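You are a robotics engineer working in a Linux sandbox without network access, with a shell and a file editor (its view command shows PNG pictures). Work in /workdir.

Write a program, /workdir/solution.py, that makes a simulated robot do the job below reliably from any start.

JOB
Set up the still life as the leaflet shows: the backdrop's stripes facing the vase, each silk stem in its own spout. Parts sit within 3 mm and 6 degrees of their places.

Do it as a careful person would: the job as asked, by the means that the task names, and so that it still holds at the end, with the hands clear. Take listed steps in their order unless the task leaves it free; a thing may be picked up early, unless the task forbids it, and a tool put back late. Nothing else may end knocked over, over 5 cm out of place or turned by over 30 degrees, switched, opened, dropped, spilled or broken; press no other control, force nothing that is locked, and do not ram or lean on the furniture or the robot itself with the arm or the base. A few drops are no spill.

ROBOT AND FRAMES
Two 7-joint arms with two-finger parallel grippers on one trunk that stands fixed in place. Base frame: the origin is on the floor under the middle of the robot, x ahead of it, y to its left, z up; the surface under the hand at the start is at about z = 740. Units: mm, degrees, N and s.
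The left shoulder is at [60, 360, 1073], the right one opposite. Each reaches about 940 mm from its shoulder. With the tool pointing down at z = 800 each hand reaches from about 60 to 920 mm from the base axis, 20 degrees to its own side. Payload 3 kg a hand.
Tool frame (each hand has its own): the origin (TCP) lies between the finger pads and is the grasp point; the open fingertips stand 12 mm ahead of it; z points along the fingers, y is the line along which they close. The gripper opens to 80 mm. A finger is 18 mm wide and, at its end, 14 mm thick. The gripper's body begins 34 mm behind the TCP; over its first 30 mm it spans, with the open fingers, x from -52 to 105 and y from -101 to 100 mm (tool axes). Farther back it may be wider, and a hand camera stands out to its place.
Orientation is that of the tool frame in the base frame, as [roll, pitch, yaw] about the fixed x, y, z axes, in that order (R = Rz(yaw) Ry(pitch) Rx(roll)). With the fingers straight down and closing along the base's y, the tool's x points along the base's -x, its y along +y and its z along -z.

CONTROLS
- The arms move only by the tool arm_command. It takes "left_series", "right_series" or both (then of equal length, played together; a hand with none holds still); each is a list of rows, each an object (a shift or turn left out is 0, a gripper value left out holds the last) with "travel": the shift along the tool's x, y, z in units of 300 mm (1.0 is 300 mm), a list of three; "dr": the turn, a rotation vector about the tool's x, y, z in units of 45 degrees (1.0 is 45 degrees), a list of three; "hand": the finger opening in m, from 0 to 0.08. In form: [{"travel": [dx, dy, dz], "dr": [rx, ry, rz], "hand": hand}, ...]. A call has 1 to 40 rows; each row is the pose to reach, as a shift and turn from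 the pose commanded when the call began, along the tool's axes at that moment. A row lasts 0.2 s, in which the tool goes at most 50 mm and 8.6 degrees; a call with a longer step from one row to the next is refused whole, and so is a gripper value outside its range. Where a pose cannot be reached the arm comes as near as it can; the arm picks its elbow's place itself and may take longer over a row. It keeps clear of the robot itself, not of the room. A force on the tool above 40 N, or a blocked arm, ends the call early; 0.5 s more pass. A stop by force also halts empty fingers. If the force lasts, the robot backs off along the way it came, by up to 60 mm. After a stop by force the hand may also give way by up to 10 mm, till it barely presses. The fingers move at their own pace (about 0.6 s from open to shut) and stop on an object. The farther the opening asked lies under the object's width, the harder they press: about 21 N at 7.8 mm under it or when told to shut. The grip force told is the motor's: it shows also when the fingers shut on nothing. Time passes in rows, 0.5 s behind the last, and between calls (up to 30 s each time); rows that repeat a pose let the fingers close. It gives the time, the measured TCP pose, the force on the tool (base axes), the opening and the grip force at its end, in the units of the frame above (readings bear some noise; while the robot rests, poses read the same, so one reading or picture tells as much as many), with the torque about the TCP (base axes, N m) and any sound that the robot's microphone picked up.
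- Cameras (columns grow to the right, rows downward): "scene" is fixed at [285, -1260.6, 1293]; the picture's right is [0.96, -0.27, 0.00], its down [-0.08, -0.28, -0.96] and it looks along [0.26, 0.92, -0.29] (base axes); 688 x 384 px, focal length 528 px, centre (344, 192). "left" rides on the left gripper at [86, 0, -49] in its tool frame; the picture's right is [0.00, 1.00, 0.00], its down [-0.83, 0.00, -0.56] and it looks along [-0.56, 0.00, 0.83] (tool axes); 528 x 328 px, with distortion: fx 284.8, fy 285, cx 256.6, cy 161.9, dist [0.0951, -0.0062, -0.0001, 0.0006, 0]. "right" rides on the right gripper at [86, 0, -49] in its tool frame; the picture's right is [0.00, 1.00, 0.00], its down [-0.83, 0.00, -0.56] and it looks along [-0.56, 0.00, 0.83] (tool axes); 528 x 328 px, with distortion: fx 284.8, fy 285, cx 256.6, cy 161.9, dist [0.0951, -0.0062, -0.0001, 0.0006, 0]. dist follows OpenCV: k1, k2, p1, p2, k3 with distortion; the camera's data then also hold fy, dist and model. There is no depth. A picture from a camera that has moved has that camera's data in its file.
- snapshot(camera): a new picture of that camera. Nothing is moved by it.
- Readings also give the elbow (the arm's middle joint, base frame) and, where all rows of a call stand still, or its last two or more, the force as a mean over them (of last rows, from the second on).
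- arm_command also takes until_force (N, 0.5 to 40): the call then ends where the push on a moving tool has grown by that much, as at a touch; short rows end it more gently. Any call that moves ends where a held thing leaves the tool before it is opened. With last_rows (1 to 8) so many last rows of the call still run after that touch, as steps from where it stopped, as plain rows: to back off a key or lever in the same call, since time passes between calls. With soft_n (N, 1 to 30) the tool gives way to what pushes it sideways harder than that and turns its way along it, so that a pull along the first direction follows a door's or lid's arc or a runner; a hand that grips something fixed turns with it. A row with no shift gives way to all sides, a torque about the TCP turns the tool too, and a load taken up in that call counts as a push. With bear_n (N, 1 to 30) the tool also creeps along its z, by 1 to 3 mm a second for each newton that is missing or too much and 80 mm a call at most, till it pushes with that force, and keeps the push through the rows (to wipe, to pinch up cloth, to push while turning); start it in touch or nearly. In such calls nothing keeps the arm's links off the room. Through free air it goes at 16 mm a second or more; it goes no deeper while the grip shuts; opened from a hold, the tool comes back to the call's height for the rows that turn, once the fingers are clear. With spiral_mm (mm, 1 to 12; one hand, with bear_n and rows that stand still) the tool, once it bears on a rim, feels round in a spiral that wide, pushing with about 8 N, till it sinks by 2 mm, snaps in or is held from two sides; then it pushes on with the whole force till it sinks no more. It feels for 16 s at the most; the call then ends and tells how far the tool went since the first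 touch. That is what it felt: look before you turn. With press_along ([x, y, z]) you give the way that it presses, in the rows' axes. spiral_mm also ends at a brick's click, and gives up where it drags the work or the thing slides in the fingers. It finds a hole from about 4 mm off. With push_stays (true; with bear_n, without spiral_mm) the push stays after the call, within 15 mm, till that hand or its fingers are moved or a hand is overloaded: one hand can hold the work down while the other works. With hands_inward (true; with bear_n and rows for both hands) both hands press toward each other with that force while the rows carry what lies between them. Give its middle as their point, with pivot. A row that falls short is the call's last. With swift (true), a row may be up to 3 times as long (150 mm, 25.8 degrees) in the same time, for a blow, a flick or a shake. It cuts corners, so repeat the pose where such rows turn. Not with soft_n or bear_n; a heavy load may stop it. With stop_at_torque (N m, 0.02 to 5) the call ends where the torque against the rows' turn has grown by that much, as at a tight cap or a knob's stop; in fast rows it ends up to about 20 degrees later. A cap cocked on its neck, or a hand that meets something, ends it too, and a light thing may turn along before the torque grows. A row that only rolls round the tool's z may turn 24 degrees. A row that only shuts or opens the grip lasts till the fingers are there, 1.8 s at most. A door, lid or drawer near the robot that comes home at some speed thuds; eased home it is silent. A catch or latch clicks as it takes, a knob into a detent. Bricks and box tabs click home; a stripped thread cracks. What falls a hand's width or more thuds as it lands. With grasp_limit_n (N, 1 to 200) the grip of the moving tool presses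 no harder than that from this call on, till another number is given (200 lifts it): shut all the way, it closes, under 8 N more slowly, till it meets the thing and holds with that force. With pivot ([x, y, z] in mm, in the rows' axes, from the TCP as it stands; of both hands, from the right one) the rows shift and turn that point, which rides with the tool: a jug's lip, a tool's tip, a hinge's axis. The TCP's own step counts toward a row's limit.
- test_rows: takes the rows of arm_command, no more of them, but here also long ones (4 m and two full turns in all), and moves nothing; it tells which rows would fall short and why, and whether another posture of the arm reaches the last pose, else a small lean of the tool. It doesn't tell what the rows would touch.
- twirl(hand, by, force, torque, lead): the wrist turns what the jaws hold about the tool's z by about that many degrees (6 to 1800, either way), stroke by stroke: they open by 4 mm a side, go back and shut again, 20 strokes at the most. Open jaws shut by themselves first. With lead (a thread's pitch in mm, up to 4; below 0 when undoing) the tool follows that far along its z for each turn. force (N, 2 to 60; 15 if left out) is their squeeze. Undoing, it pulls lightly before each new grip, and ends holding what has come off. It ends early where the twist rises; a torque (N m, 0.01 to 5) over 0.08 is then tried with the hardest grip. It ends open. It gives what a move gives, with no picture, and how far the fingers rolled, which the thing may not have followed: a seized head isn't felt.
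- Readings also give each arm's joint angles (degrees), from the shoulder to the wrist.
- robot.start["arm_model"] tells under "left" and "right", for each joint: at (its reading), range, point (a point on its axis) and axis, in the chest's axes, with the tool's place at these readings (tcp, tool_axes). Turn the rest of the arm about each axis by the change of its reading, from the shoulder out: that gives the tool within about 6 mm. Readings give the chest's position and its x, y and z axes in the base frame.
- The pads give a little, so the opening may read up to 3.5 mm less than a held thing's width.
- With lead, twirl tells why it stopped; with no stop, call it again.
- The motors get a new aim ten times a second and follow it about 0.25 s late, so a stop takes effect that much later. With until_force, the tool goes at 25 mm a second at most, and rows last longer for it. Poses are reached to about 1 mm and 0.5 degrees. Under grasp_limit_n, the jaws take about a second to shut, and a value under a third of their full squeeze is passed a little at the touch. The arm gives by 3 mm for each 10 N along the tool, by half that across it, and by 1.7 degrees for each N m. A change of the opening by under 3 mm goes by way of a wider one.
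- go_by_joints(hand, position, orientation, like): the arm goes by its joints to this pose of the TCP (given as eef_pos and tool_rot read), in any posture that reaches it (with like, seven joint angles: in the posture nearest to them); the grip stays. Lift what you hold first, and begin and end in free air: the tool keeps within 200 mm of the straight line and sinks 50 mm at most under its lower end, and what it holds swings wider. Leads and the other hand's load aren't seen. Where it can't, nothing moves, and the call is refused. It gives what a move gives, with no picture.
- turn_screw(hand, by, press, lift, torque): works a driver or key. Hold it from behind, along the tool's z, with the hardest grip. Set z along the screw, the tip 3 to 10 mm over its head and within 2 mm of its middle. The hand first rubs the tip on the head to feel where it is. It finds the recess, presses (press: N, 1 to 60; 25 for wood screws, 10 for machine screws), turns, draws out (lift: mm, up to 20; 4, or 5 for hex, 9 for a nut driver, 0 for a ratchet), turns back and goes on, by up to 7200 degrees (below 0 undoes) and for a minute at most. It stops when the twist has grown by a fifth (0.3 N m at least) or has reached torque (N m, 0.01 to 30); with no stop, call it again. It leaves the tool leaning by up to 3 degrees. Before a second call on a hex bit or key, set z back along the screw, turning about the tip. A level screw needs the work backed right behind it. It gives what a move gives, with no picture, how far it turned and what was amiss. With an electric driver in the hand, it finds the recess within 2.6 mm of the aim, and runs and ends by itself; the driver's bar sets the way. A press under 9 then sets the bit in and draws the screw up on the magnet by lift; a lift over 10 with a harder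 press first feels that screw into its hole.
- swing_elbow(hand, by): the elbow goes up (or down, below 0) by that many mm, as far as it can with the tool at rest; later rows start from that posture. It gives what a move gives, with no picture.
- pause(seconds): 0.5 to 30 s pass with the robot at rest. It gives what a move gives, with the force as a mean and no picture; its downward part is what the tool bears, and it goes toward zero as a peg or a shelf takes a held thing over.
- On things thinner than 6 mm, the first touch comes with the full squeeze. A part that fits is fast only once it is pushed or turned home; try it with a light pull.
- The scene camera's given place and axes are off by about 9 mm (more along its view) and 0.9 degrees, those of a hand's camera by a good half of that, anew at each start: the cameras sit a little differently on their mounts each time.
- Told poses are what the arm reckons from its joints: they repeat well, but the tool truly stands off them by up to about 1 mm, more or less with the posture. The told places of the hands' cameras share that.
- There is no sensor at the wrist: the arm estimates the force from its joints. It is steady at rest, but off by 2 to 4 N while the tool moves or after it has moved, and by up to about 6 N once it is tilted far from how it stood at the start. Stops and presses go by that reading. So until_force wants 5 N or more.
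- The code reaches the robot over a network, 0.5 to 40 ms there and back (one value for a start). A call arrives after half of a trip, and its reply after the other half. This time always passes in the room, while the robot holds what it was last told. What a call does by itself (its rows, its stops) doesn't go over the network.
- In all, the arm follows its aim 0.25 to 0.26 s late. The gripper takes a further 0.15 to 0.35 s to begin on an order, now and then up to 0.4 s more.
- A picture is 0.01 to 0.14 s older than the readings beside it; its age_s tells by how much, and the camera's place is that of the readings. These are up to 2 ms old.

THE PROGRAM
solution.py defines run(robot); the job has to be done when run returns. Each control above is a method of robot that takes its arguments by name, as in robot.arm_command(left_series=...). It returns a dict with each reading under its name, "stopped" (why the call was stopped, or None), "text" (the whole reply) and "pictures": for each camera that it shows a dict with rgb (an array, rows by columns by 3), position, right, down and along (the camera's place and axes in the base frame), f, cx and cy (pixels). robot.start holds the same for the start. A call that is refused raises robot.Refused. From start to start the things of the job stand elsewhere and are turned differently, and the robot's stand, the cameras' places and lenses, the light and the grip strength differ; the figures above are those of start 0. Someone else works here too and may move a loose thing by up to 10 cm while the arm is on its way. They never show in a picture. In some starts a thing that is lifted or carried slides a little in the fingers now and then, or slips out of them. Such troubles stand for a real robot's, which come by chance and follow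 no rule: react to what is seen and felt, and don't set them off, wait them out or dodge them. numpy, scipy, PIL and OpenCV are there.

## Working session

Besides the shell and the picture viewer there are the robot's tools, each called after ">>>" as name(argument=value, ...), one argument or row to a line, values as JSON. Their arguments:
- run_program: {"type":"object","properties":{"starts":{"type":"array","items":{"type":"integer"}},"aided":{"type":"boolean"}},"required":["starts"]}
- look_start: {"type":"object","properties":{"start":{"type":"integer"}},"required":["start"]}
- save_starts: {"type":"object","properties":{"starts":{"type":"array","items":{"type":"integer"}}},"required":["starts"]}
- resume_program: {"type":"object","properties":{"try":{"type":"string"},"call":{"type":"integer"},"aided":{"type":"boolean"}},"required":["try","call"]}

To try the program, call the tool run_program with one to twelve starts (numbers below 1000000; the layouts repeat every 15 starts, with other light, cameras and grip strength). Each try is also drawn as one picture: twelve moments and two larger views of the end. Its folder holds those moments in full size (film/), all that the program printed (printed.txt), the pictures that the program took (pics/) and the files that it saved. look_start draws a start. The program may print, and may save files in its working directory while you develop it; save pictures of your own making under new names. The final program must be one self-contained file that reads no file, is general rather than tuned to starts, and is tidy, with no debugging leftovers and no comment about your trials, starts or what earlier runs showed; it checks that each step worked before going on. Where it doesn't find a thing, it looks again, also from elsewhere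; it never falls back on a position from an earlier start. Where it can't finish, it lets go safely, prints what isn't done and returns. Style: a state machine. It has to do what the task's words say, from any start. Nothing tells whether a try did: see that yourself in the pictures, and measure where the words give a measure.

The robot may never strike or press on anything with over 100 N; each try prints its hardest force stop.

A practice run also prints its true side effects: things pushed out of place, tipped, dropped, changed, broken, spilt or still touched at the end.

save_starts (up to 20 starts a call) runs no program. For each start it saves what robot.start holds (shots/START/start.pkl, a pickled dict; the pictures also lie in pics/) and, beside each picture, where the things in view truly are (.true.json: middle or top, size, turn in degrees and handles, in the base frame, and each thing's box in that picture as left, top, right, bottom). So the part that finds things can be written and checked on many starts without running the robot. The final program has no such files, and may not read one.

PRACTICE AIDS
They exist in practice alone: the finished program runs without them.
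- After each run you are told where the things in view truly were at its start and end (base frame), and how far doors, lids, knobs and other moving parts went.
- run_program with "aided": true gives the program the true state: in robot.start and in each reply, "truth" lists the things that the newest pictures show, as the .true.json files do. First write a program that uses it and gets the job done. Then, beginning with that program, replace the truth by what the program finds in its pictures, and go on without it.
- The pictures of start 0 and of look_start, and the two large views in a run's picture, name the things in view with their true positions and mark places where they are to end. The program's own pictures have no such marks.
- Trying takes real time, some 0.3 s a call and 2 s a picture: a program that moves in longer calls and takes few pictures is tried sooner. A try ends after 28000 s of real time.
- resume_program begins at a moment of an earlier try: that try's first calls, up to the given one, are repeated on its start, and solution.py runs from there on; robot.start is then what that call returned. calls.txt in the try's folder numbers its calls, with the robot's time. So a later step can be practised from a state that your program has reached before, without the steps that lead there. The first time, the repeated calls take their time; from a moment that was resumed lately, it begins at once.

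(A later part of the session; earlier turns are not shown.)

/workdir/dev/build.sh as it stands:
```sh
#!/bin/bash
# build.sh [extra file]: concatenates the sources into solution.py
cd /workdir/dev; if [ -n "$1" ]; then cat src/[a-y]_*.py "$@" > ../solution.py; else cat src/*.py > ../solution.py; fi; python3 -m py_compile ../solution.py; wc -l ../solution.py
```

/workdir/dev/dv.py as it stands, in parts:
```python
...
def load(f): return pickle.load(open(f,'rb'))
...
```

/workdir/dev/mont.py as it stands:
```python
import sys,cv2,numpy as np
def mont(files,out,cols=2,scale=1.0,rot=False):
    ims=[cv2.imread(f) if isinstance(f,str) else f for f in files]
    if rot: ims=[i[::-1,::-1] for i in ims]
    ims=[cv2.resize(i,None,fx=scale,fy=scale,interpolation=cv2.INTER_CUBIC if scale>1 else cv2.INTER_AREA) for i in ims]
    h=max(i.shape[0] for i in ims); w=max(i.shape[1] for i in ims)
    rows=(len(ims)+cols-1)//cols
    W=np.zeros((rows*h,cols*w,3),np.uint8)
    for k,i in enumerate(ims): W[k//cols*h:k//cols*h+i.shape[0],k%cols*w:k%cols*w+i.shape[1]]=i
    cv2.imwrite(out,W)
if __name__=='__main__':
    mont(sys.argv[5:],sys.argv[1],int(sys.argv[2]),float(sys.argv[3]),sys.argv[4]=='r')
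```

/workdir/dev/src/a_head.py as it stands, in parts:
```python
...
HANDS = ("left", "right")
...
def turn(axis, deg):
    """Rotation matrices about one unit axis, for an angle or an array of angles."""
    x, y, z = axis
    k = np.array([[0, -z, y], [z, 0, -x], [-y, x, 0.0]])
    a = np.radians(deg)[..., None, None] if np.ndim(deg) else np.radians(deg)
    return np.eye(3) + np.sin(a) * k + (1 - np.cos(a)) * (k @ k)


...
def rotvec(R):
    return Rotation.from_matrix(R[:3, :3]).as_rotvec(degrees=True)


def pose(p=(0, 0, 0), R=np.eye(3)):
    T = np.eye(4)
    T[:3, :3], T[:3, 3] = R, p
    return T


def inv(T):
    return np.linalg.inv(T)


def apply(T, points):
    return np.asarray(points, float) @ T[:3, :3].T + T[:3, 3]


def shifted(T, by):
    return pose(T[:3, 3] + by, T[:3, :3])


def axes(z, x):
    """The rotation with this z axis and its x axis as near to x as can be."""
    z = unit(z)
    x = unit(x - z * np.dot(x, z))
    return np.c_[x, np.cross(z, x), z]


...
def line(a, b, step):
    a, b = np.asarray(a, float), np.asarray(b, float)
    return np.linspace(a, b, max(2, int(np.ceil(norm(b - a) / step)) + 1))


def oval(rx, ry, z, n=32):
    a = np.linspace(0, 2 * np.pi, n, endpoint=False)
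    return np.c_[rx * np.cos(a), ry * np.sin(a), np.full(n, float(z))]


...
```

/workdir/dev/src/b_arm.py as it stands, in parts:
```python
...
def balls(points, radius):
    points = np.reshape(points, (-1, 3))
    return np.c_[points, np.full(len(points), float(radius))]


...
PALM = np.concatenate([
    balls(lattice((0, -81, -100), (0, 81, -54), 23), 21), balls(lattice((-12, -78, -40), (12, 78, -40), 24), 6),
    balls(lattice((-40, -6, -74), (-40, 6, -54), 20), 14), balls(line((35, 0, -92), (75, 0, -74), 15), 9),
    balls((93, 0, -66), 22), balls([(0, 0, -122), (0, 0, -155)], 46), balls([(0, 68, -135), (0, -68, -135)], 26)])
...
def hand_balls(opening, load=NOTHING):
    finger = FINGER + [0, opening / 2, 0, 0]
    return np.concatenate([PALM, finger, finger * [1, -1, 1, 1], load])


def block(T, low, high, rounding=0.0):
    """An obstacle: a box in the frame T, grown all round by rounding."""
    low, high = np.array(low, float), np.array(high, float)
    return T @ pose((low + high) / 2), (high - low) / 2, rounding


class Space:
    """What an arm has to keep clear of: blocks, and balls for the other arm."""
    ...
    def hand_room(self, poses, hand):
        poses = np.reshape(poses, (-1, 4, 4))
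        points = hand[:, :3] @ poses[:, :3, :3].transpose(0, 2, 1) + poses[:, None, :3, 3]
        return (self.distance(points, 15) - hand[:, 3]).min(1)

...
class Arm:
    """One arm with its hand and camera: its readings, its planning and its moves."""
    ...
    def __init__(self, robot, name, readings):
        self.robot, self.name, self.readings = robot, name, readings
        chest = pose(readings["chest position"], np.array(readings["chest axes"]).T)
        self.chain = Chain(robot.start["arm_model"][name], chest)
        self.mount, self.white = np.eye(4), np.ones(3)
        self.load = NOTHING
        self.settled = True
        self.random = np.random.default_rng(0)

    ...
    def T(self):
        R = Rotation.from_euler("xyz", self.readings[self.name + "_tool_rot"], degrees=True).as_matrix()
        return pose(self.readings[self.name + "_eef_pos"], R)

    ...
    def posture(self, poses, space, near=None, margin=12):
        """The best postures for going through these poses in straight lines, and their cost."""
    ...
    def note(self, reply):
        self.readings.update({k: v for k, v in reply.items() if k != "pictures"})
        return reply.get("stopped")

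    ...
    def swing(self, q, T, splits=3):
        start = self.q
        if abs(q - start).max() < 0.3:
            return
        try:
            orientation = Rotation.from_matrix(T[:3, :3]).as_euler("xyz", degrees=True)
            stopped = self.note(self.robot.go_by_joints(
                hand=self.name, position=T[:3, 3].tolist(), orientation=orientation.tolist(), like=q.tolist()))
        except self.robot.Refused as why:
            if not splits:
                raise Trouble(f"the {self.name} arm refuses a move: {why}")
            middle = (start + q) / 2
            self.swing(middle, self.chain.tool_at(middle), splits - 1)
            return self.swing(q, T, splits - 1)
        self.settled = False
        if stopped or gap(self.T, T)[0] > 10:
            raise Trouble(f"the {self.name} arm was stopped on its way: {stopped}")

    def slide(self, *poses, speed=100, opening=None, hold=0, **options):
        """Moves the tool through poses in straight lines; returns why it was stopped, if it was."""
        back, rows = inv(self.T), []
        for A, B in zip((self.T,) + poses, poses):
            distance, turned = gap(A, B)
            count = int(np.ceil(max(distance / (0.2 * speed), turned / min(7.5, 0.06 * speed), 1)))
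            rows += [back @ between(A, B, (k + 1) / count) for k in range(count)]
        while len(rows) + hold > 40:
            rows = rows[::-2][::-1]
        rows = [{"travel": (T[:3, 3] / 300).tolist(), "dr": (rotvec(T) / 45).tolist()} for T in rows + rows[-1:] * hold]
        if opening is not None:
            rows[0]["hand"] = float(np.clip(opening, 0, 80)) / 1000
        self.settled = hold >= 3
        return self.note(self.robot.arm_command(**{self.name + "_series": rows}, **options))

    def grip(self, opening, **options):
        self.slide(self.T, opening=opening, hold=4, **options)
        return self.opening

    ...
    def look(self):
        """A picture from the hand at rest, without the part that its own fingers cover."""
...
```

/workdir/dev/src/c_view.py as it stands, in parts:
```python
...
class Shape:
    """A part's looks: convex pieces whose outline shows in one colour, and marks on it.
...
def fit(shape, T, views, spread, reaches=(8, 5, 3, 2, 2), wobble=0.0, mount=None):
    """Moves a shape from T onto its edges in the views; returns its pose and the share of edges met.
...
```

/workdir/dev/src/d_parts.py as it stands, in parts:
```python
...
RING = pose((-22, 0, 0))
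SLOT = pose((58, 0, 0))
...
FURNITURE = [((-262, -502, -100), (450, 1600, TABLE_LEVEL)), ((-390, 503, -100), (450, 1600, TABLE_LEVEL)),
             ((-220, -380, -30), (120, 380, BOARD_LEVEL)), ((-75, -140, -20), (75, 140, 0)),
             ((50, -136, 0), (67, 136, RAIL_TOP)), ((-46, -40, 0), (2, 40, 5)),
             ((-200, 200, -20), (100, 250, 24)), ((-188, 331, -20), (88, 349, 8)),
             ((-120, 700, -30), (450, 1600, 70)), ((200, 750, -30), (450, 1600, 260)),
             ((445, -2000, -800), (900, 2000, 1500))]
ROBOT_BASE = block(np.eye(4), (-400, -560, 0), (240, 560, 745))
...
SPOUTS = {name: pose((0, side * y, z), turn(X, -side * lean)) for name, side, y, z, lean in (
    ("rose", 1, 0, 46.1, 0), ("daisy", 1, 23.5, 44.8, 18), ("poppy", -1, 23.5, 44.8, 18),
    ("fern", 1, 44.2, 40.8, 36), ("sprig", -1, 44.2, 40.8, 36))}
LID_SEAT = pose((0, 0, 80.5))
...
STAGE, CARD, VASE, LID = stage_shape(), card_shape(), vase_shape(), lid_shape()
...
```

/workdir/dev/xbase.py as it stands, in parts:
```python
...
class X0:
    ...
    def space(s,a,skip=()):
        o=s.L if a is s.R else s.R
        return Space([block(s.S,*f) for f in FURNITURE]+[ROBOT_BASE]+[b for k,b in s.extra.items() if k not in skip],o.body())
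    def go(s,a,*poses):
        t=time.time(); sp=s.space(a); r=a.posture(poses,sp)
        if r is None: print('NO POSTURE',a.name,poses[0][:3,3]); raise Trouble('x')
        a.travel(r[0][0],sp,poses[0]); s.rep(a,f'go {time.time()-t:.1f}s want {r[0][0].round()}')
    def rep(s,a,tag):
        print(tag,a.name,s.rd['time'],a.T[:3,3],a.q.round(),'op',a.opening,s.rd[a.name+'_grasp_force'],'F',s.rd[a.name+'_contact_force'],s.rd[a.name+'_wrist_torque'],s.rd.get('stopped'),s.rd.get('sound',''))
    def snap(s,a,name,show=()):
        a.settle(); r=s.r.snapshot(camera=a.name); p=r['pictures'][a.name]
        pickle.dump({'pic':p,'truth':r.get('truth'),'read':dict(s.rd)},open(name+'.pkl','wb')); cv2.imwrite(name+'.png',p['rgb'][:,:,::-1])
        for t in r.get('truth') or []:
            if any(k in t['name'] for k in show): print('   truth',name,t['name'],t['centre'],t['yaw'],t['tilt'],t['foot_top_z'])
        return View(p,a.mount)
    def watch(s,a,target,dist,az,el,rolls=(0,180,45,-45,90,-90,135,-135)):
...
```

View /tmp/m.png

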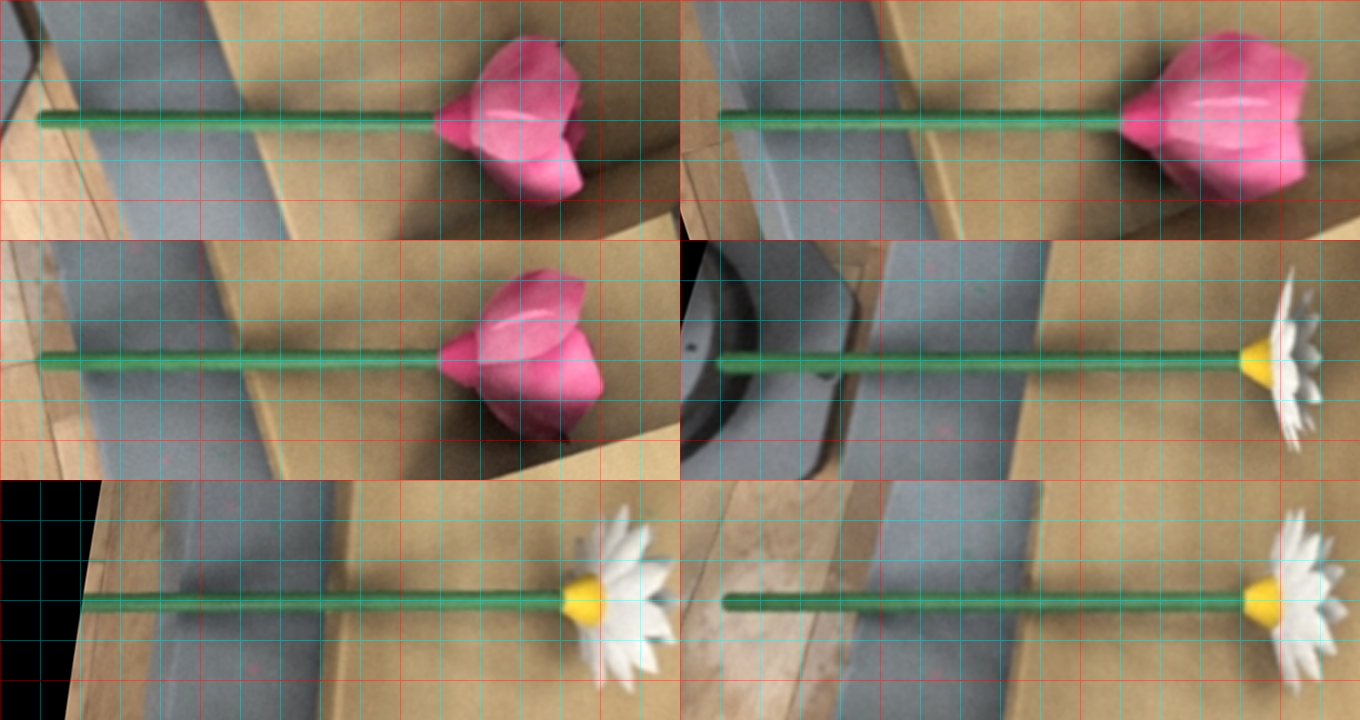

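```bash
cd /workdir/dev; python3 - <<'E'
s=open('src/b_arm.py').read()
s=s.replace("""        self.settled = True
        self.random""","""        self.settled, self.aim = True, self.T
        self.random""")
s=s.replace("""        self.settled = False
        if stopped or gap""","""        self.settled, self.aim = False, self.T if stopped else T
        if stopped or gap""")
s=s.replace("""        back, rows = inv(self.T), []
        for A, B in zip((self.T,) + poses, poses):""","""        back, rows = inv(self.aim), []
        for A, B in zip((self.aim,) + poses, poses):""")
s=s.replace("""        self.settled = hold >= 3
        return self.note(self.robot.arm_command(**{self.name + "_series": rows}, **options))""","""        stopped = self.note(self.robot.arm_command(**{self.name + "_series": rows}, **options))
        self.settled, self.aim = hold >= 3, self.T if stopped else poses[-1]
        return stopped""")
s=s.replace("self.slide(self.T, opening=opening","self.slide(self.aim, opening=opening")
open('src/b_arm.py','w').write(s)
E
cat > x5.py <<'E'
def rod(L,r=2.2):
    return Shape([np.r_[oval(r,r,0,12),oval(r,r,L,12)]],'green',step=2.0)
def sgrip(s,roll,beta,c):
    R=turn(Z,roll)@axes(X,-Z)@turn(Y,beta)
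    return pose(s*Z-c*R[:,2],R)
def run(robot):
    x=X0(robot); L,R,S=x.L,x.R,x.S
    C1=S@SLOT; V1=S@RING
    x.extra['leaves']=block(S,(-120,200,0),(20,250,150))
    x.extra['card']=block(C1,(-14,-130,0),(8,130,250))
    x.extra['vase']=block(V1,(-10,-35,0),(10,35,70),19)
    x.extra['lid']=block(V1,(-2,-42,85),(2,42,122),7)
    D=V1@LID_SEAT; vs=[]
    for az,el in ((20,45),(60,35)):
        x.watch(R,apply(D,(0,0,30)),200,az,el); vs.append(R.look()); x.snap(R,f'seat_{az}')
    D,sh=fit(LID,D,vs,[3,3,2,2,2,3]); print('lid',D[:3,3],rotvec(D),sh)
    F=pose([386.13,112.74,743.56],axes(np.array([477.87,141.76,764.68])-[386.13,112.74,743.56],-Z))
    vs=[]
    for az,el in ((10,70),(-70,55)):
        x.watch(L,apply(F,(0,0,60)),200,az,el); vs.append(L.look())
    F,sh=fit(rod(100),F,vs,[4,4,4,4,4,0]); print('rose',F[:3,3],F[:3,2],sh)
    g=sgrip(52,0,12,6); P=F@g; print(P, x.space(L).hand_room(P,hand_balls(20)))
    L.grip(20); x.go(L,shifted(P,-50*P[:3,2]),P); x.snap(L,'rose_0')
    L.slide(P,speed=50,hold=3); x.rep(L,'at'); x.snap(L,'rose_1'); L.grip(0); x.rep(L,'grip'); x.snap(L,'rose_2',['rose'])
    L.slide(shifted(P,100*Z),hold=3); x.snap(L,'rose_3',['rose'])
    L.load=np.r_[balls(apply(inv(g),line((0,0,0),(0,0,100),8)),3),balls(apply(inv(g),(0,0,120)),22)]
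    M=D@SPOUTS['rose']; M=pose(M[:3,3],axes(M[:3,2],X))
    x.watch(R,apply(M,(0,0,10)),200,80,20)
    x.go(L,shifted(M@g,(-40,0,30)),shifted(M@g,8*Z),shifted(M@g,-35*Z))
    L.slide(shifted(M@g,8*Z),speed=50,hold=3); x.rep(L,'hover'); x.snap(L,'rose_4'); x.snap(R,'rose_5',['rose'])
    for it in range(3):
        vs=[L.look(),R.look()]
        Dn,sh=fit(LID,D,vs,[0]*6,wobble=1.5)
        Fh,sh2=fit(rod(40),L.T@inv(g),vs,[3,3,3,3,3,0]); g=inv(Fh)@L.T
        E=inv(M)@Fh; print('servo',sh,sh2,E[:3,3],E[:3,2],(inv(L.aim)@L.T)[:3,3])
        want=pose(M[:3,3]+5*M[:3,2],axes(M[:3,2],Fh[:3,0]))
        L.slide(want@inv(Fh)@L.aim,speed=20,hold=3)
    x.snap(L,'rose_6'); x.snap(R,'rose_7',['rose'])
    A=L.aim
    for z in (5,10,20,30,35,40):
        L.slide(shifted(A,-z*M[:3,2]),speed=25,hold=3); x.rep(L,f'z{z}'); x.snap(R,f'rose_z{z:02}',['rose','lid'])
        if x.rd['left_contact_force'][2]>5: break
    L.grip(16); x.snap(R,'rose_8',['rose','lid','vase']); L.slide(shifted(L.aim,-50*L.aim[:3,2]),hold=3);  x.snap(L,'rose_9',['rose','lid','vase'])
E
./build.sh xbase.py x5.py
```

```text
835 ../solution.py
```

>>> resume_program(
  try="008_start0",
  call=116,
  aided=true,
)

```text
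start 0: the program ran to its end; ended at 223 s after 60 calls; force stops 1, the hardest at 40 N; side effects: none; picture: runs/009_start0/film.png
truly, at the start (base frame, mm): striped backdrop middle [605.0, 315.0, 877.0], turned 0.0 degrees; flat vase middle [483.0, -76.0, 796.0], turned 133.0 degrees; five spout lid middle [530.0, -335.0, 776.0], turned -21.0 degrees; silk fern middle [665.0, 200.0, 835.0], turned -90.0 degrees; silk daisy middle [433.0, 67.0, 754.0], turned 86.0 degrees; silk rose middle [449.0, 132.0, 759.0], turned 4.0 degrees; silk poppy middle [823.0, 124.0, 753.0], turned 149.0 degrees; silk leaf sprig middle [544.0, 200.0, 834.0], turned -90.0 degrees; still life stage middle [655.0, -25.0, 771.0], turned -90.0 degrees; flower leaflet middle [952.0, -270.0, 873.0], turned -89.0 degrees
truly, at the end (base frame, mm): striped backdrop middle [707.0, -25.0, 893.0], turned -90.0 degrees; flat vase middle [632.0, -26.0, 812.0], turned 91.0 degrees; five spout lid middle [632.0, -26.0, 871.0], turned 91.0 degrees; silk fern middle [665.0, 200.0, 835.0], turned -90.0 degrees; silk daisy middle [433.0, 67.0, 754.0], turned 86.0 degrees; silk rose middle [634.0, -29.0, 934.0], turned -3.0 degrees; silk poppy middle [823.0, 124.0, 753.0], turned 149.0 degrees; silk leaf sprig middle [544.0, 200.0, 834.0], turned -90.0 degrees; still life stage middle [655.0, -25.0, 771.0], turned -90.0 degrees; still life board middle [605.0, -25.0, 766.0], turned -90.0 degrees; flower leaflet middle [952.0, -270.0, 873.0], turned -89.0 degrees
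rip left 188.9 [434.6 125.3 764.5] [ 16.  24.  10. 145. -29.  11.  72.] op 3.8 21.5 F [-1.7, -3.1, 10.3] [-0.26, -0.25, 0.03] None 
   truth rose_2 silk rose [449.0, 129.0, 761.0] 1.0 78 [725.0, 797.0]
   truth rose_3 silk rose [448.0, 132.0, 857.0] 3.0 78 [821.0, 892.0]
go 4.4s want [ -1.  25.   9. 139. 130.  82.  52.] right 196.4 [ 582.6 -133.5  914.1] [ -1.  25.   9. 139. 130.  82.  52.] op 21.7 0.1 F [2.4, -2.2, 0.0] [0.03, 0.06, 0.61] None 
go 9.9s want [ -69.  -62.   99.  116. -107.    7. -185.] left 207.7 [587.4 -25.3 978. ] [ -69.  -64.   99.  116. -106.    6. -184.] op 3.8 20.6 F [-0.9, -1.5, -0.8] [-0.12, -0.15, 0.1] None 
hover left 209.8 [627.6 -25.2 955.7] [ -77.  -65.  103.  109. -109.    7. -181.] op 3.8 20.9 F [-2.7, -1.3, -3.4] [0.03, -0.3, 0.04] None 
   truth rose_5 silk rose [635.0, -26.0, 970.0] -3.0 2 [902.0, 1038.0]
servo 0.65 0.7058823529411765 [1.01 1.41 9.25] [ 0.01 -0.    1.  ] [0.37 0.24 0.05]
servo 0.6412213740458015 0.6309523809523809 [-1.92  0.33  5.83] [0.02 0.   1.  ] [-0.25  0.38 -0.1 ]
servo 0.6221374045801527 0.6547619047619048 [ 1.72 -0.38  5.23] [-0. -0.  1.] [-0.26  0.22  0.11]
   truth rose_7 silk rose [632.0, -27.0, 966.0] -3.0 0 [898.0, 1033.0]
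z5 left 216.7 [625.1 -26.6 945.7] [ -77.  -67.  104.  110. -109.    9. -179.] op 3.8 21.5 F [-0.4, -0.3, 0.8] [-0.12, -0.05, -0.02] None 
   truth rose_z05 five spout lid [633.0, -27.0, 871.0] 90.0 0 [847.0, 895.0]
   truth rose_z05 silk rose [632.0, -27.0, 960.0] -3.0 1 [893.0, 1028.0]
z10 left 218.1 [625.6 -26.5 942.8] [ -77.  -66.  105.  109. -109.    9. -178.] op 3.8 21.1 F [-1.3, -0.3, 4.6] [-0.54, 0.06, 0.05] None 
   truth rose_z10 five spout lid [632.0, -27.0, 871.0] 90.0 0 [847.0, 895.0]
   truth rose_z10 silk rose [632.0, -27.0, 958.0] -3.0 2 [889.0, 1026.0]
z20 left 219.6 [626.1 -27.2 937.2] [ -78.  -66.  106.  109. -111.   10. -175.] op 3.8 20.6 F [-2.7, 1.7, 15.5] [-1.29, 0.67, -0.04] None 
   truth rose_z20 five spout lid [632.0, -29.0, 872.0] 90.0 1 [847.0, 897.0]
   truth rose_z20 silk rose [633.0, -27.0, 952.0] -3.0 3 [883.0, 1021.0]
   truth rose_8 flat vase [632.0, -26.0, 812.0] 91.0 0 [768.0, 856.0]
   truth rose_8 five spout lid [632.0, -26.0, 871.0] 91.0 0 [847.0, 895.0]
   truth rose_8 silk rose [634.0, -29.0, 934.0] -3.0 4 [865.0, 1003.0]
   truth rose_9 flat vase [632.0, -26.0, 812.0] 91.0 0 [768.0, 856.0]
   truth rose_9 five spout lid [632.0, -26.0, 871.0] 91.0 0 [847.0, 895.0]
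   truth rose_9 silk rose [634.0, -29.0, 934.0] -3.0 4 [865.0, 1003.0]
```

```bash
cd /workdir; d=$(ls -d runs/*|tail -1); grep -v '^go' $d/printed.txt | head -30 | cut -c1-180; tail -3 $d/calls.txt;  python3 dev/mont.py /tmp/m.png 3 1 r $d/rose_[0-9].png $d/rose_z[13]0.png
```

```text
lid [632.53 -25.73 848.67] [-0.17  0.56 -0.4 ] 0.7746478873239436
rose [386.14 112.24 742.06] [0.92 0.3  0.24] 0.9205607476635514
[[ -0.95  -0.31   0.03 434.06]
 [ -0.31   0.95   0.01 127.62]
 [ -0.03  -0.    -1.   760.42]
 [  0.     0.     0.     1.  ]] [-3.72]
at left 187.0 [434.2 127.6 764.7] [ 16.  24.  10. 146. -29.  10.  72.] op 19.2 0.1 F [-3.4, 2.1, 12.5] [-0.22, -0.01, 0.0] None 
grip left 188.9 [434.6 125.3 764.5] [ 16.  24.  10. 145. -29.  11.  72.] op 3.8 21.5 F [-1.7, -3.1, 10.3] [-0.26, -0.25, 0.03] None 
   truth rose_2 silk rose [449.0, 129.0, 761.0] 1.0 78 [725.0, 797.0]
   truth rose_3 silk rose [448.0, 132.0, 857.0] 3.0 78 [821.0, 892.0]
hover left 209.8 [627.6 -25.2 955.7] [ -77.  -65.  103.  109. -109.    7. -181.] op 3.8 20.9 F [-2.7, -1.3, -3.4] [0.03, -0.3, 0.04] None 
   truth rose_5 silk rose [635.0, -26.0, 970.0] -3.0 2 [902.0, 1038.0]
servo 0.65 0.7058823529411765 [1.01 1.41 9.25] [ 0.01 -0.    1.  ] [0.37 0.24 0.05]
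servo 0.6412213740458015 0.6309523809523809 [-1.92  0.33  5.83] [0.02 0.   1.  ] [-0.25  0.38 -0.1 ]
servo 0.6221374045801527 0.6547619047619048 [ 1.72 -0.38  5.23] [-0. -0.  1.] [-0.26  0.22  0.11]
   truth rose_7 silk rose [632.0, -27.0, 966.0] -3.0 0 [898.0, 1033.0]
z5 left 216.7 [625.1 -26.6 945.7] [ -77.  -67.  104.  110. -109.    9. -179.] op 3.8 21.5 F [-0.4, -0.3, 0.8] [-0.12, -0.05, -0.02] None 
   truth rose_z05 five spout lid [633.0, -27.0, 871.0] 90.0 0 [847.0, 895.0]
   truth rose_z05 silk rose [632.0, -27.0, 960.0] -3.0 1 [893.0, 1028.0]
z10 left 218.1 [625.6 -26.5 942.8] [ -77.  -66.  105.  109. -109.    9. -178.] op 3.8 21.1 F [-1.3, -0.3, 4.6] [-0.54, 0.06, 0.05] None 
   truth rose_z10 five spout lid [632.0, -27.0, 871.0] 90.0 0 [847.0, 895.0]
   truth rose_z10 silk rose [632.0, -27.0, 958.0] -3.0 2 [889.0, 1026.0]
z20 left 219.6 [626.1 -27.2 937.2] [ -78.  -66.  106.  109. -111.   10. -175.] op 3.8 20.6 F [-2.7, 1.7, 15.5] [-1.29, 0.67, -0.04] None 
   truth rose_z20 five spout lid [632.0, -29.0, 872.0] 90.0 1 [847.0, 897.0]
   truth rose_z20 silk rose [633.0, -27.0, 952.0] -3.0 3 [883.0, 1021.0]
   truth rose_8 flat vase [632.0, -26.0, 812.0] 91.0 0 [768.0, 856.0]
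   truth rose_8 five spout lid [632.0, -26.0, 871.0] 91.0 0 [847.0, 895.0]
   truth rose_8 silk rose [634.0, -29.0, 934.0] -3.0 4 [865.0, 1003.0]
   truth rose_9 flat vase [632.0, -26.0, 812.0] 91.0 0 [768.0, 856.0]
   truth rose_9 five spout lid [632.0, -26.0, 871.0] 91.0 0 [847.0, 895.0]
173 221.4 s snapshot
174 222.7 s arm_command
175 222.8 s snapshot
```

View /tmp/m.png

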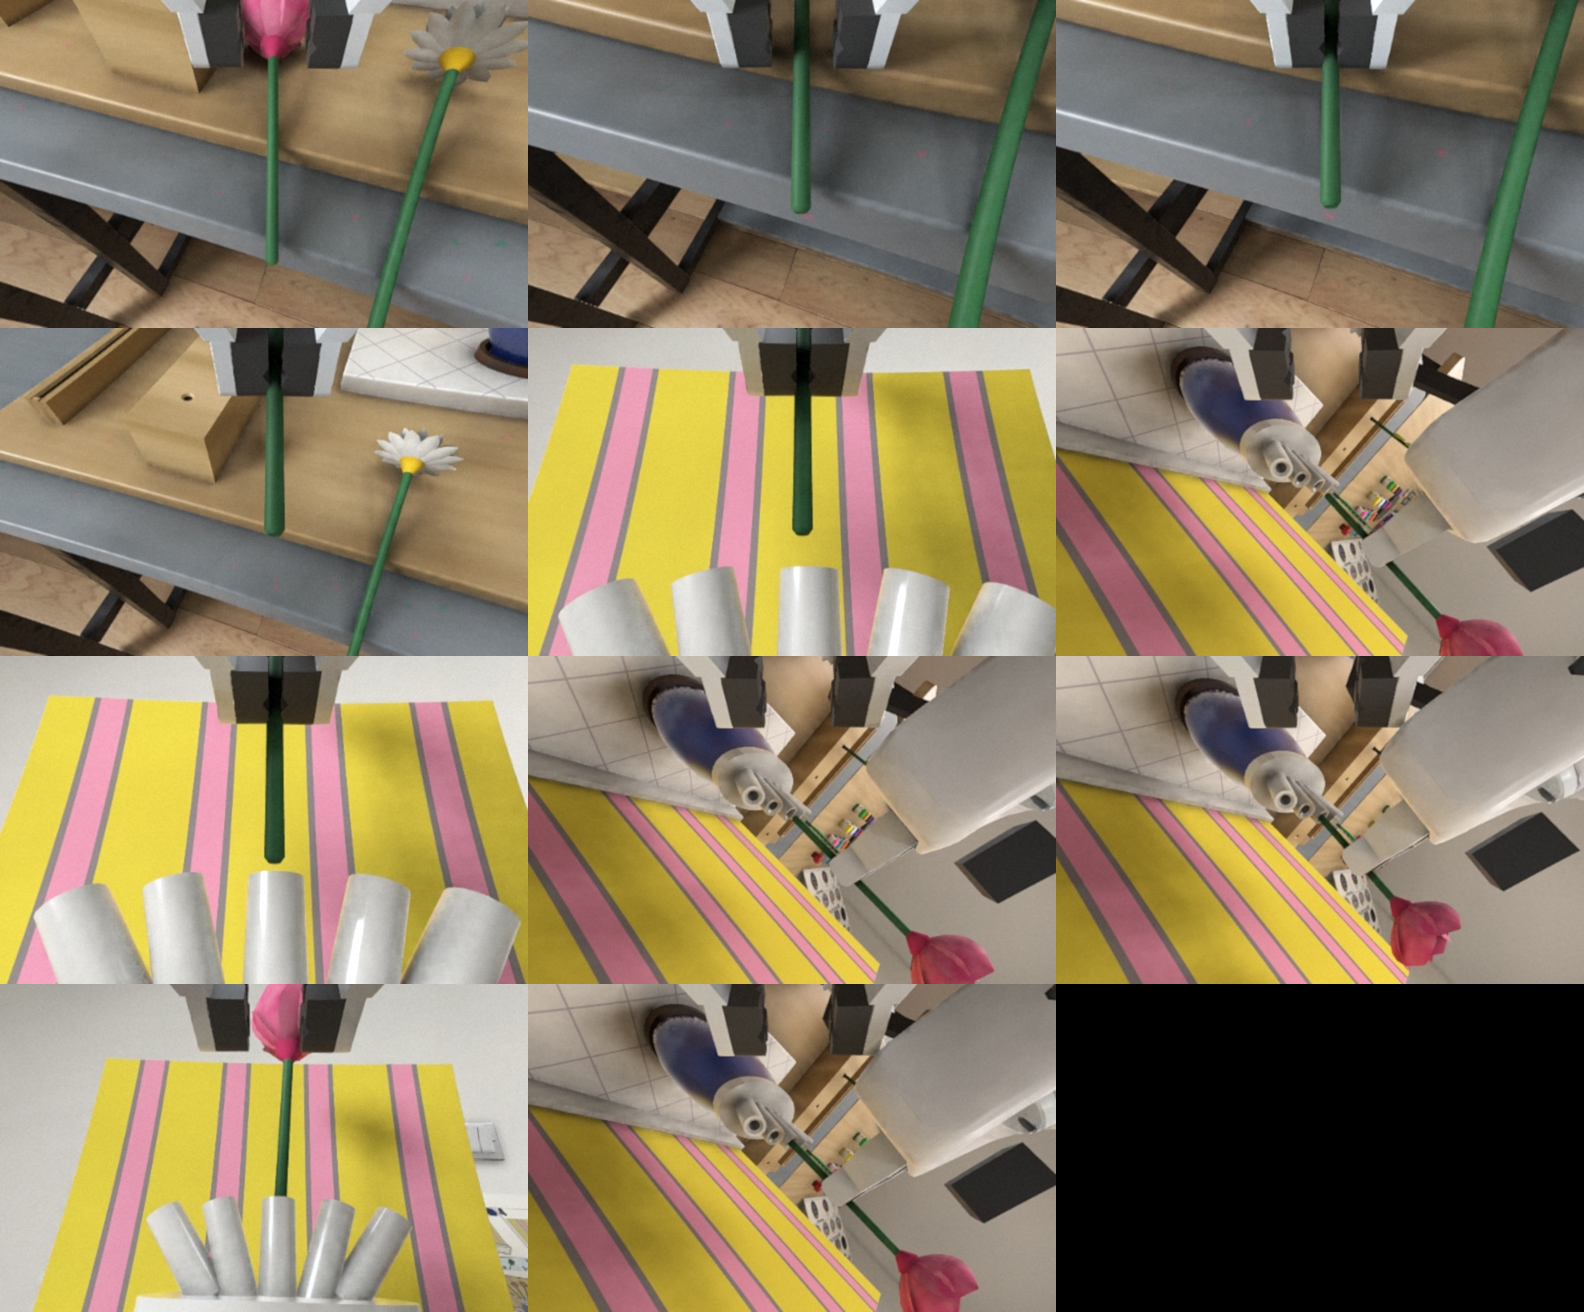

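```bash
cd /workdir; d=runs/009_start0; grep '^go' $d/printed.txt | cut -c1-200; tail -62 $d/calls.txt | tr '\n' ';'; python3 - <<'E'
import pickle
for n in ['rose_z10','rose_z20','rose_8','rose_9']:
    d=pickle.load(open(f'runs/009_start0/{n}.pkl','rb')); print(n,d['read']['text'][:900]); print()
E
ls $d/film
```

```text
go 0.7s want [ 36.  15.   4. 117. -42.  47.  13.] right 161.4 [569.2 -15.3 978.6] [ 36.  15.   4. 117. -42.  47.  13.] op 21.7 0.1 F [-1.0, -1.4, -1.3] [0.11, -0.13, -0.01] None 
go 2.1s want [ 11.  26.  -4. 111.  70.  72. -23.] right 165.8 [ 625.4 -125.3  942.5] [ 10.  26.  -2. 111.  70.  72. -23.] op 21.7 0.0 F [0.6, -0.1, 0.2] [-0.3, 0.17, 0.08] None 
go 1.9s want [ 12.   8.  16. 139.   9.  44.  31.] left 170.2 [445.  130.6 875.2] [ 12.   8.  16. 139.   9.  44.  31.] op 29.7 0.1 F [-0.8, -0.1, 0.1] [-0.13, 0.2, 0.28] None 
go 3.4s want [-24.  18.  20. 158. 103.  62.   4.] left 176.5 [408.  223.8 822.8] [-23.  17.  19. 158. 104.  62.   4.] op 29.7 0.1 F [-3.3, -0.7, 0.8] [-0.21, 0.21, 0.42] None 
go 2.4s want [  8.  15.  20. 148. -23.  17.  67.] left 183.8 [432.7 127.3 810.9] [ 10.  15.  19. 148. -21.  17.  66.] op 19.9 0.1 F [-0.4, -0.1, 0.3] [0.09, 0.02, 0.15] None 
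go 4.4s want [ -1.  25.   9. 139. 130.  82.  52.] right 196.4 [ 582.6 -133.5  914.1] [ -1.  25.   9. 139. 130.  82.  52.] op 21.7 0.1 F [2.4, -2.2, 0.0] [0.03, 0.06, 0.61] None 
go 9.9s want [ -69.  -62.   99.  116. -107.    7. -185.] left 207.7 [587.4 -25.3 978. ] [ -69.  -64.   99.  116. -106.    6. -184.] op 3.8 20.6 F [-0.9, -1.5, -0.8] [-0.12, -0.15, 0.1] None 
114 158.7 s snapshot;115 160.2 s arm_command;116 160.2 s snapshot;117 161.4 s go_by_joints;118 162.4 s pause;119 162.4 s snapshot;120 162.5 s snapshot;121 165.8 s go_by_joints;122 166.9 s pause;123 166.9 s snapshot;124 166.9 s snapshot;125 169.3 s go_by_joints;126 170.2 s go_by_joints;127 171.2 s pause;128 171.3 s snapshot;129 172.3 s go_by_joints;130 175.2 s go_by_joints;131 176.5 s go_by_joints;132 177.5 s pause;133 177.5 s snapshot;134 179.3 s arm_command;135 182.2 s go_by_joints;136 183.8 s go_by_joints;137 184.8 s pause;138 184.8 s snapshot;139 187.0 s arm_command;140 187.0 s snapshot;141 188.9 s arm_command;142 188.9 s snapshot;143 191.1 s arm_command;144 191.1 s snapshot;145 194.3 s go_by_joints;146 196.4 s go_by_joints;147 201.7 s go_by_joints;148 204.0 s go_by_joints;149 206.7 s go_by_joints;150 207.7 s go_by_joints;151 209.8 s arm_command;152 209.8 s snapshot;153 210.8 s pause;154 210.8 s snapshot;155 210.9 s snapshot;156 210.9 s snapshot;157 212.5 s arm_command;158 212.5 s snapshot;159 212.5 s snapshot;160 213.9 s arm_command;161 213.9 s snapshot;162 213.9 s snapshot;163 215.3 s arm_command;164 215.3 s snapshot;165 215.4 s snapshot;166 216.7 s arm_command;167 216.7 s snapshot;168 218.1 s arm_command;169 218.1 s snapshot;170 219.6 s arm_command;171 219.6 s snapshot;172 221.3 s arm_command;173 221.4 s snapshot;174 222.7 s arm_command;175 222.8 s snapshot;rose_z10 time: 218.1
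left_eef_pos: [625.6, -26.5, 942.8]
left_tool_rot: [-174.3, 78.7, -174.3]
left_contact_force: [-1.3, -0.3, 4.6]
left_mean force: [-1.55, -1.13, 5.04]
left_wrist_torque: [-0.54, 0.06, 0.05]
left_opening: 3.8
left_grasp_force: 21.1
left_joint angles: [-77.0, -66.5, 104.6, 109.3, -109.4, 9.2, -178.1]
left_elbow: [71.0, 52.0, 1179.9]
right_eef_pos: [582.6, -133.7, 913.0]
right_tool_rot: [-82.5, -48.2, -38.8]
right_contact_force: [2.5, -1.4, -6.4]
right_mean force: [2.68, -1.43, -6.18]
right_wrist_torque: [-0.04, -0.01, 0.51]
right_opening: 20.6
right_grasp_force: 0.1
right_joint angles: [-1.0, 25.0, 9.2, 138.6, 129.6, 81.3, 51.8]
right_elbow: [267.9, -351.3, 1325.0]
left joints allow a turn about the tool's z of: [100.0, -320.0]
chest position: [-0.2, -0.2, 1073.1]
chest axes: [[1.0, 0.0, 0.0], [0.0, 1.0, 0.0], [0.0, 0.0, 1.0]]

rose_z20 time: 219.6
left_eef_pos: [626.1, -27.2, 937.2]
left_tool_rot: [-166.1, 77.8, -166.3]
left_contact_force: [-2.7, 1.7, 15.5]
left_mean force: [-2.95, 1.45, 15.02]
left_wrist_torque: [-1.29, 0.67, -0.04]
left_opening: 3.8
left_grasp_force: 20.6
left_joint angles: [-77.7, -66.1, 105.7, 108.9, -110.7, 9.6, -175.4]
left_elbow: [74.0, 52.1, 1181.0]
right_eef_pos: [582.6, -134.2, 911.3]
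right_tool_rot: [-82.8, -48.3, -38.7]
right_contact_force: [2.9, -3.3, -16.5]
right_mean force: [2.91, -3.09, -15.82]
right_wrist_torque: [-0.14, -0.02, 0.51]
right_opening: 18.9
right_grasp_force: 0.1
right_joint angles: [-1.0, 25.2, 9.1, 138.5, 129.6, 81.2, 51.6]
right_elbow: [268.0, -351.0, 1323.9]
left joints allow a turn about the tool's z of: [100.0, -320.0]
chest position: [-0.2, -0.2, 1073.1]
chest axes: [[1.0, 0.0, 0.0], [0.0, 1.0, 0.0], [0.0, 0.0, 1.0]]

rose_8 time: 221.3
left_eef_pos: [626.4, -27.7, 937.5]
left_tool_rot: [-165.1, 78.1, -165.5]
left_contact_force: [-2.8, 2.7, 13.2]
left_mean force: [-3.08, 2.7, 13.85]
left_wrist_torque: [-1.41, 0.39, -0.16]
left_opening: 15.7
left_grasp_force: 0.1
left_joint angles: [-77.7, -66.1, 105.7, 108.9, -111.1, 10.0, -174.9]
left_elbow: [73.9, 52.1, 1180.1]
right_eef_pos: [582.6, -134.5, 911.5]
right_tool_rot: [-82.7, -48.3, -38.8]
right_contact_force: [3.1, -4.1, -16.3]
right_mean force: [3.04, -3.92, -16.22]
right_wrist_torque: [-0.06, -0.06, 0.53]
right_opening: 18.9
right_grasp_force: 0.0
right_joint angles: [-1.1, 25.2, 9.1, 138.6, 129.6, 81.3, 51.6]
right_elbow: [268.0, -351.0, 1323.9]
left joints allow a turn about the tool's z of: [100.0, -320.0]
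chest position: [-0.2, -0.2, 1073.1]
chest axes: [[1.0, 0.0, 0.0], [0.0, 1.0, 0.0], [0.0, 0.0, 1.0]]

rose_9 time: 222.7
left_eef_pos: [580.9, -23.5, 939.3]
left_tool_rot: [-174.9, 78.9, -174.5]
left_contact_force: [-0.9, -1.1, -0.8]
left_mean force: [6.78, 13.5, -3.07]
left_wrist_torque: [-0.02, -0.08, 0.18]
left_opening: 15.7
left_grasp_force: 0.1
left_joint angles: [-68.9, -66.3, 102.9, 117.1, -105.9, 10.4, -179.6]
left_elbow: [28.0, 54.0, 1182.9]
right_eef_pos: [583.1, -133.7, 917.7]
right_tool_rot: [-80.4, -48.4, -39.3]
right_contact_force: [1.4, -2.7, -0.7]
right_mean force: [-4.86, -19.62, 0.09]
right_wrist_torque: [0.04, 0.07, 0.55]
right_opening: 21.7
right_grasp_force: 0.1
right_joint angles: [-1.4, 25.3, 9.0, 138.2, 128.1, 82.9, 52.0]
right_elbow: [269.1, -352.0, 1323.9]
left joints allow a turn about the tool's z of: [100.0, -320.0]
chest position: [-0.5, -0.1, 1073.1]
chest axes: [[1.0, 0.0, 0.0003], [0.0, 1.0, 0.0], [-0.0003, 0.0, 1.0]]
stops so far: 1, the hardest at 40 N
stopped

00_140s.png
01_148s.png
02_156s.png
03_156s.png
04_166s.png
05_175s.png
06_185s.png
07_196s.png
08_208s.png
09_208s.png
10_220s.png
11_223s.png
```

View /workdir/runs/009_start0/film.png

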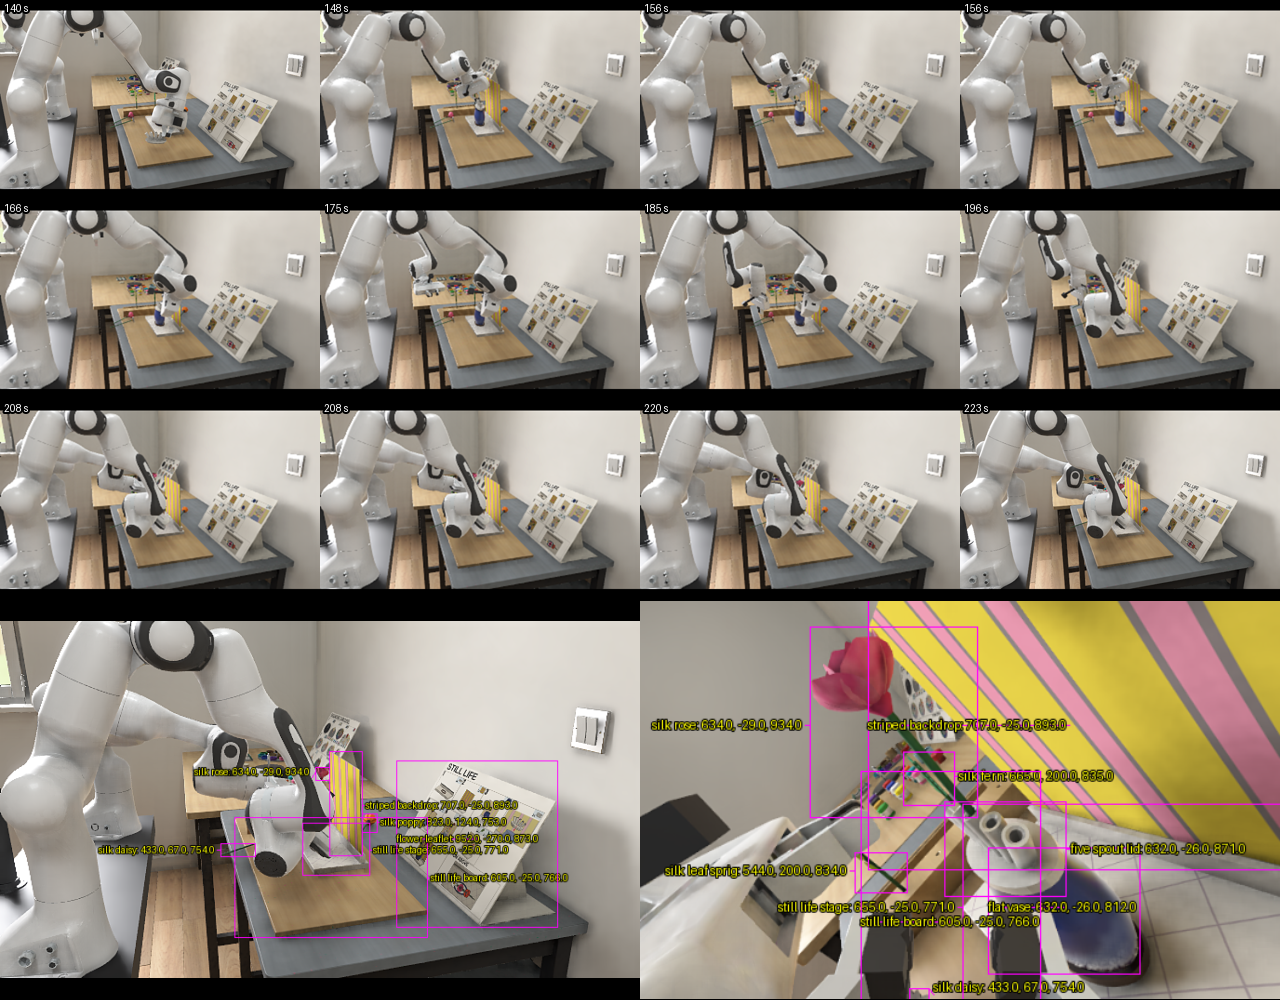

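```bash
cd /workdir
cd dev; cat > t7.py <<'E'
from dv import *
class Fake:
    def __init__(s,k): s.start=load(f'/workdir/shots/{k}/start.pkl')
def sgrip(s,roll,beta,c):
    R=turn(Z,roll)@axes(X,-Z)@turn(Y,beta)
    return pose(s*Z-c*R[:,2],R)
r=Fake(0); rd=dict(r.start); A={h:Arm(r,h,rd) for h in HANDS}
print(A['left'].chain.limits.T)
for sx,sy in ((605,75),(655,-125),(755,25)):
  S=pose((sx,sy,768)); V1=S@RING; D=V1@LID_SEAT
  sp=Space([block(S,*f) for f in FURNITURE]+[ROBOT_BASE,block(S@SLOT,(-14,-130,0),(8,130,250)),block(V1,(-10,-35,0),(10,35,70),19)])
  for nm in ('rose','fern','sprig'):
    M=D@SPOUTS[nm]
    for h in HANDS:
      out=[]
      for beta in (0,15,35):
        for roll in (-35,0,35):
            g=sgrip(55,roll,beta,5); P=[shifted(M@g,z*M[:3,2]) for z in (20,-29)]
            p=A[h].posture(P,sp,near=np.array([0,0,0,120,0,50,0.]))
            out.append('  -  ' if p is None else f'{p[1]:3.0f}'+('*' if abs(p[0][0][2])>60 else ' ')+('x' if sp.hand_room(P[1],PALM)[0]<5 else ' '))
            if beta==15 and roll==0: q=p and p[0][0].round()
        out.append('|')
      print(sx,sy,nm[:4],h[0],*out,q)
E
python3 t7.py
```

```text
[[-164.  -99. -164.    6. -164.  -33. -209.]
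 [ 164.   99.  164.  174.  164.  179.  119.]]
605 75 rose l   -    72   133*  |   -    75*   77*  |  62*   76*   67*  | [ -69.  -49.  101.  128. -135.   17. -167.]
605 75 rose r 124*  102*    -   |  82*   86*    -   |  70*   70*   52*  | [-65. -79.  99. 125. -13.  -8.  97.]
605 75 fern l   -    60    36   |  64*    -    53   |  33   142*   69   | None
605 75 fern r   -    53    71   |  54    41    34   |  64    41    30   | [  29.   44.   35.   99. -115.   80.   94.]
605 75 spri l   -    78    92   |  40    49*   84*  |  24    42*   65   | [ -14.   47.   67.  127. -134.   91.   94.]
605 75 spri r  71    38    78*  |  71*   39   107*  |  67*   67   108   | [  40.   16.   -0.  131. -139.   51. -164.]
655 -125 rose l   -   137   124*  |   -    85*   87*  |  42    59    64   | [-75. -78. 102. 109. -15.  -1.  97.]
655 -125 rose r 149*   63   108   |  80*   72   100   |  70*   69*   33   | [  86.   24.  -60.  129. -141.   32. -185.]
655 -125 fern l   -    39    98   | 114*   38    75*  |   -    47    61   | [  26.   26.   15.  118. -138.   51. -173.]
655 -125 fern r   -    97     -   |  73    49*   47   |  64    35    28   | [ -20.   45.   64.  126. -138.   83.   94.]
655 -125 spri l  50    46     -   |  36    42     -   |  34    43     -   | [  43.   51.   19.   79. -107.   71.   88.]
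655 -125 spri r  34   101    53   |  44     -    47   |  60   123    28   | None
755 25 rose l 126    65   135*  |   -    70*   79*  |  38    55    55   | [  80.   55.  -64.   96. -124.    9. -182.]
755 25 rose r 131*   73*    -   |  78*   84*    -   |  55    51    40   | [ 86.  76. -64. 100.  48. -15.  28.]
755 25 fern l   -    63    73   |  57   110    64*  |  31   102    42   | [  18.   27.    4.  113. -160.   40. -158.]
755 25 fern r   -    56   107   | 115    39    35   |   -    38    30   | [  34.   48.   12.   81. -112.   58.   91.]
755 25 spri l   -    68    57   |  35    37    50   |  28    38    70   | [  23.   44.   22.   91. -120.   61.   94.]
755 25 spri r  89    48    63   |  66*   79    68*  |  45    83    33   | [  27.   30.   -1.  108. -153.   39. -161.]
```

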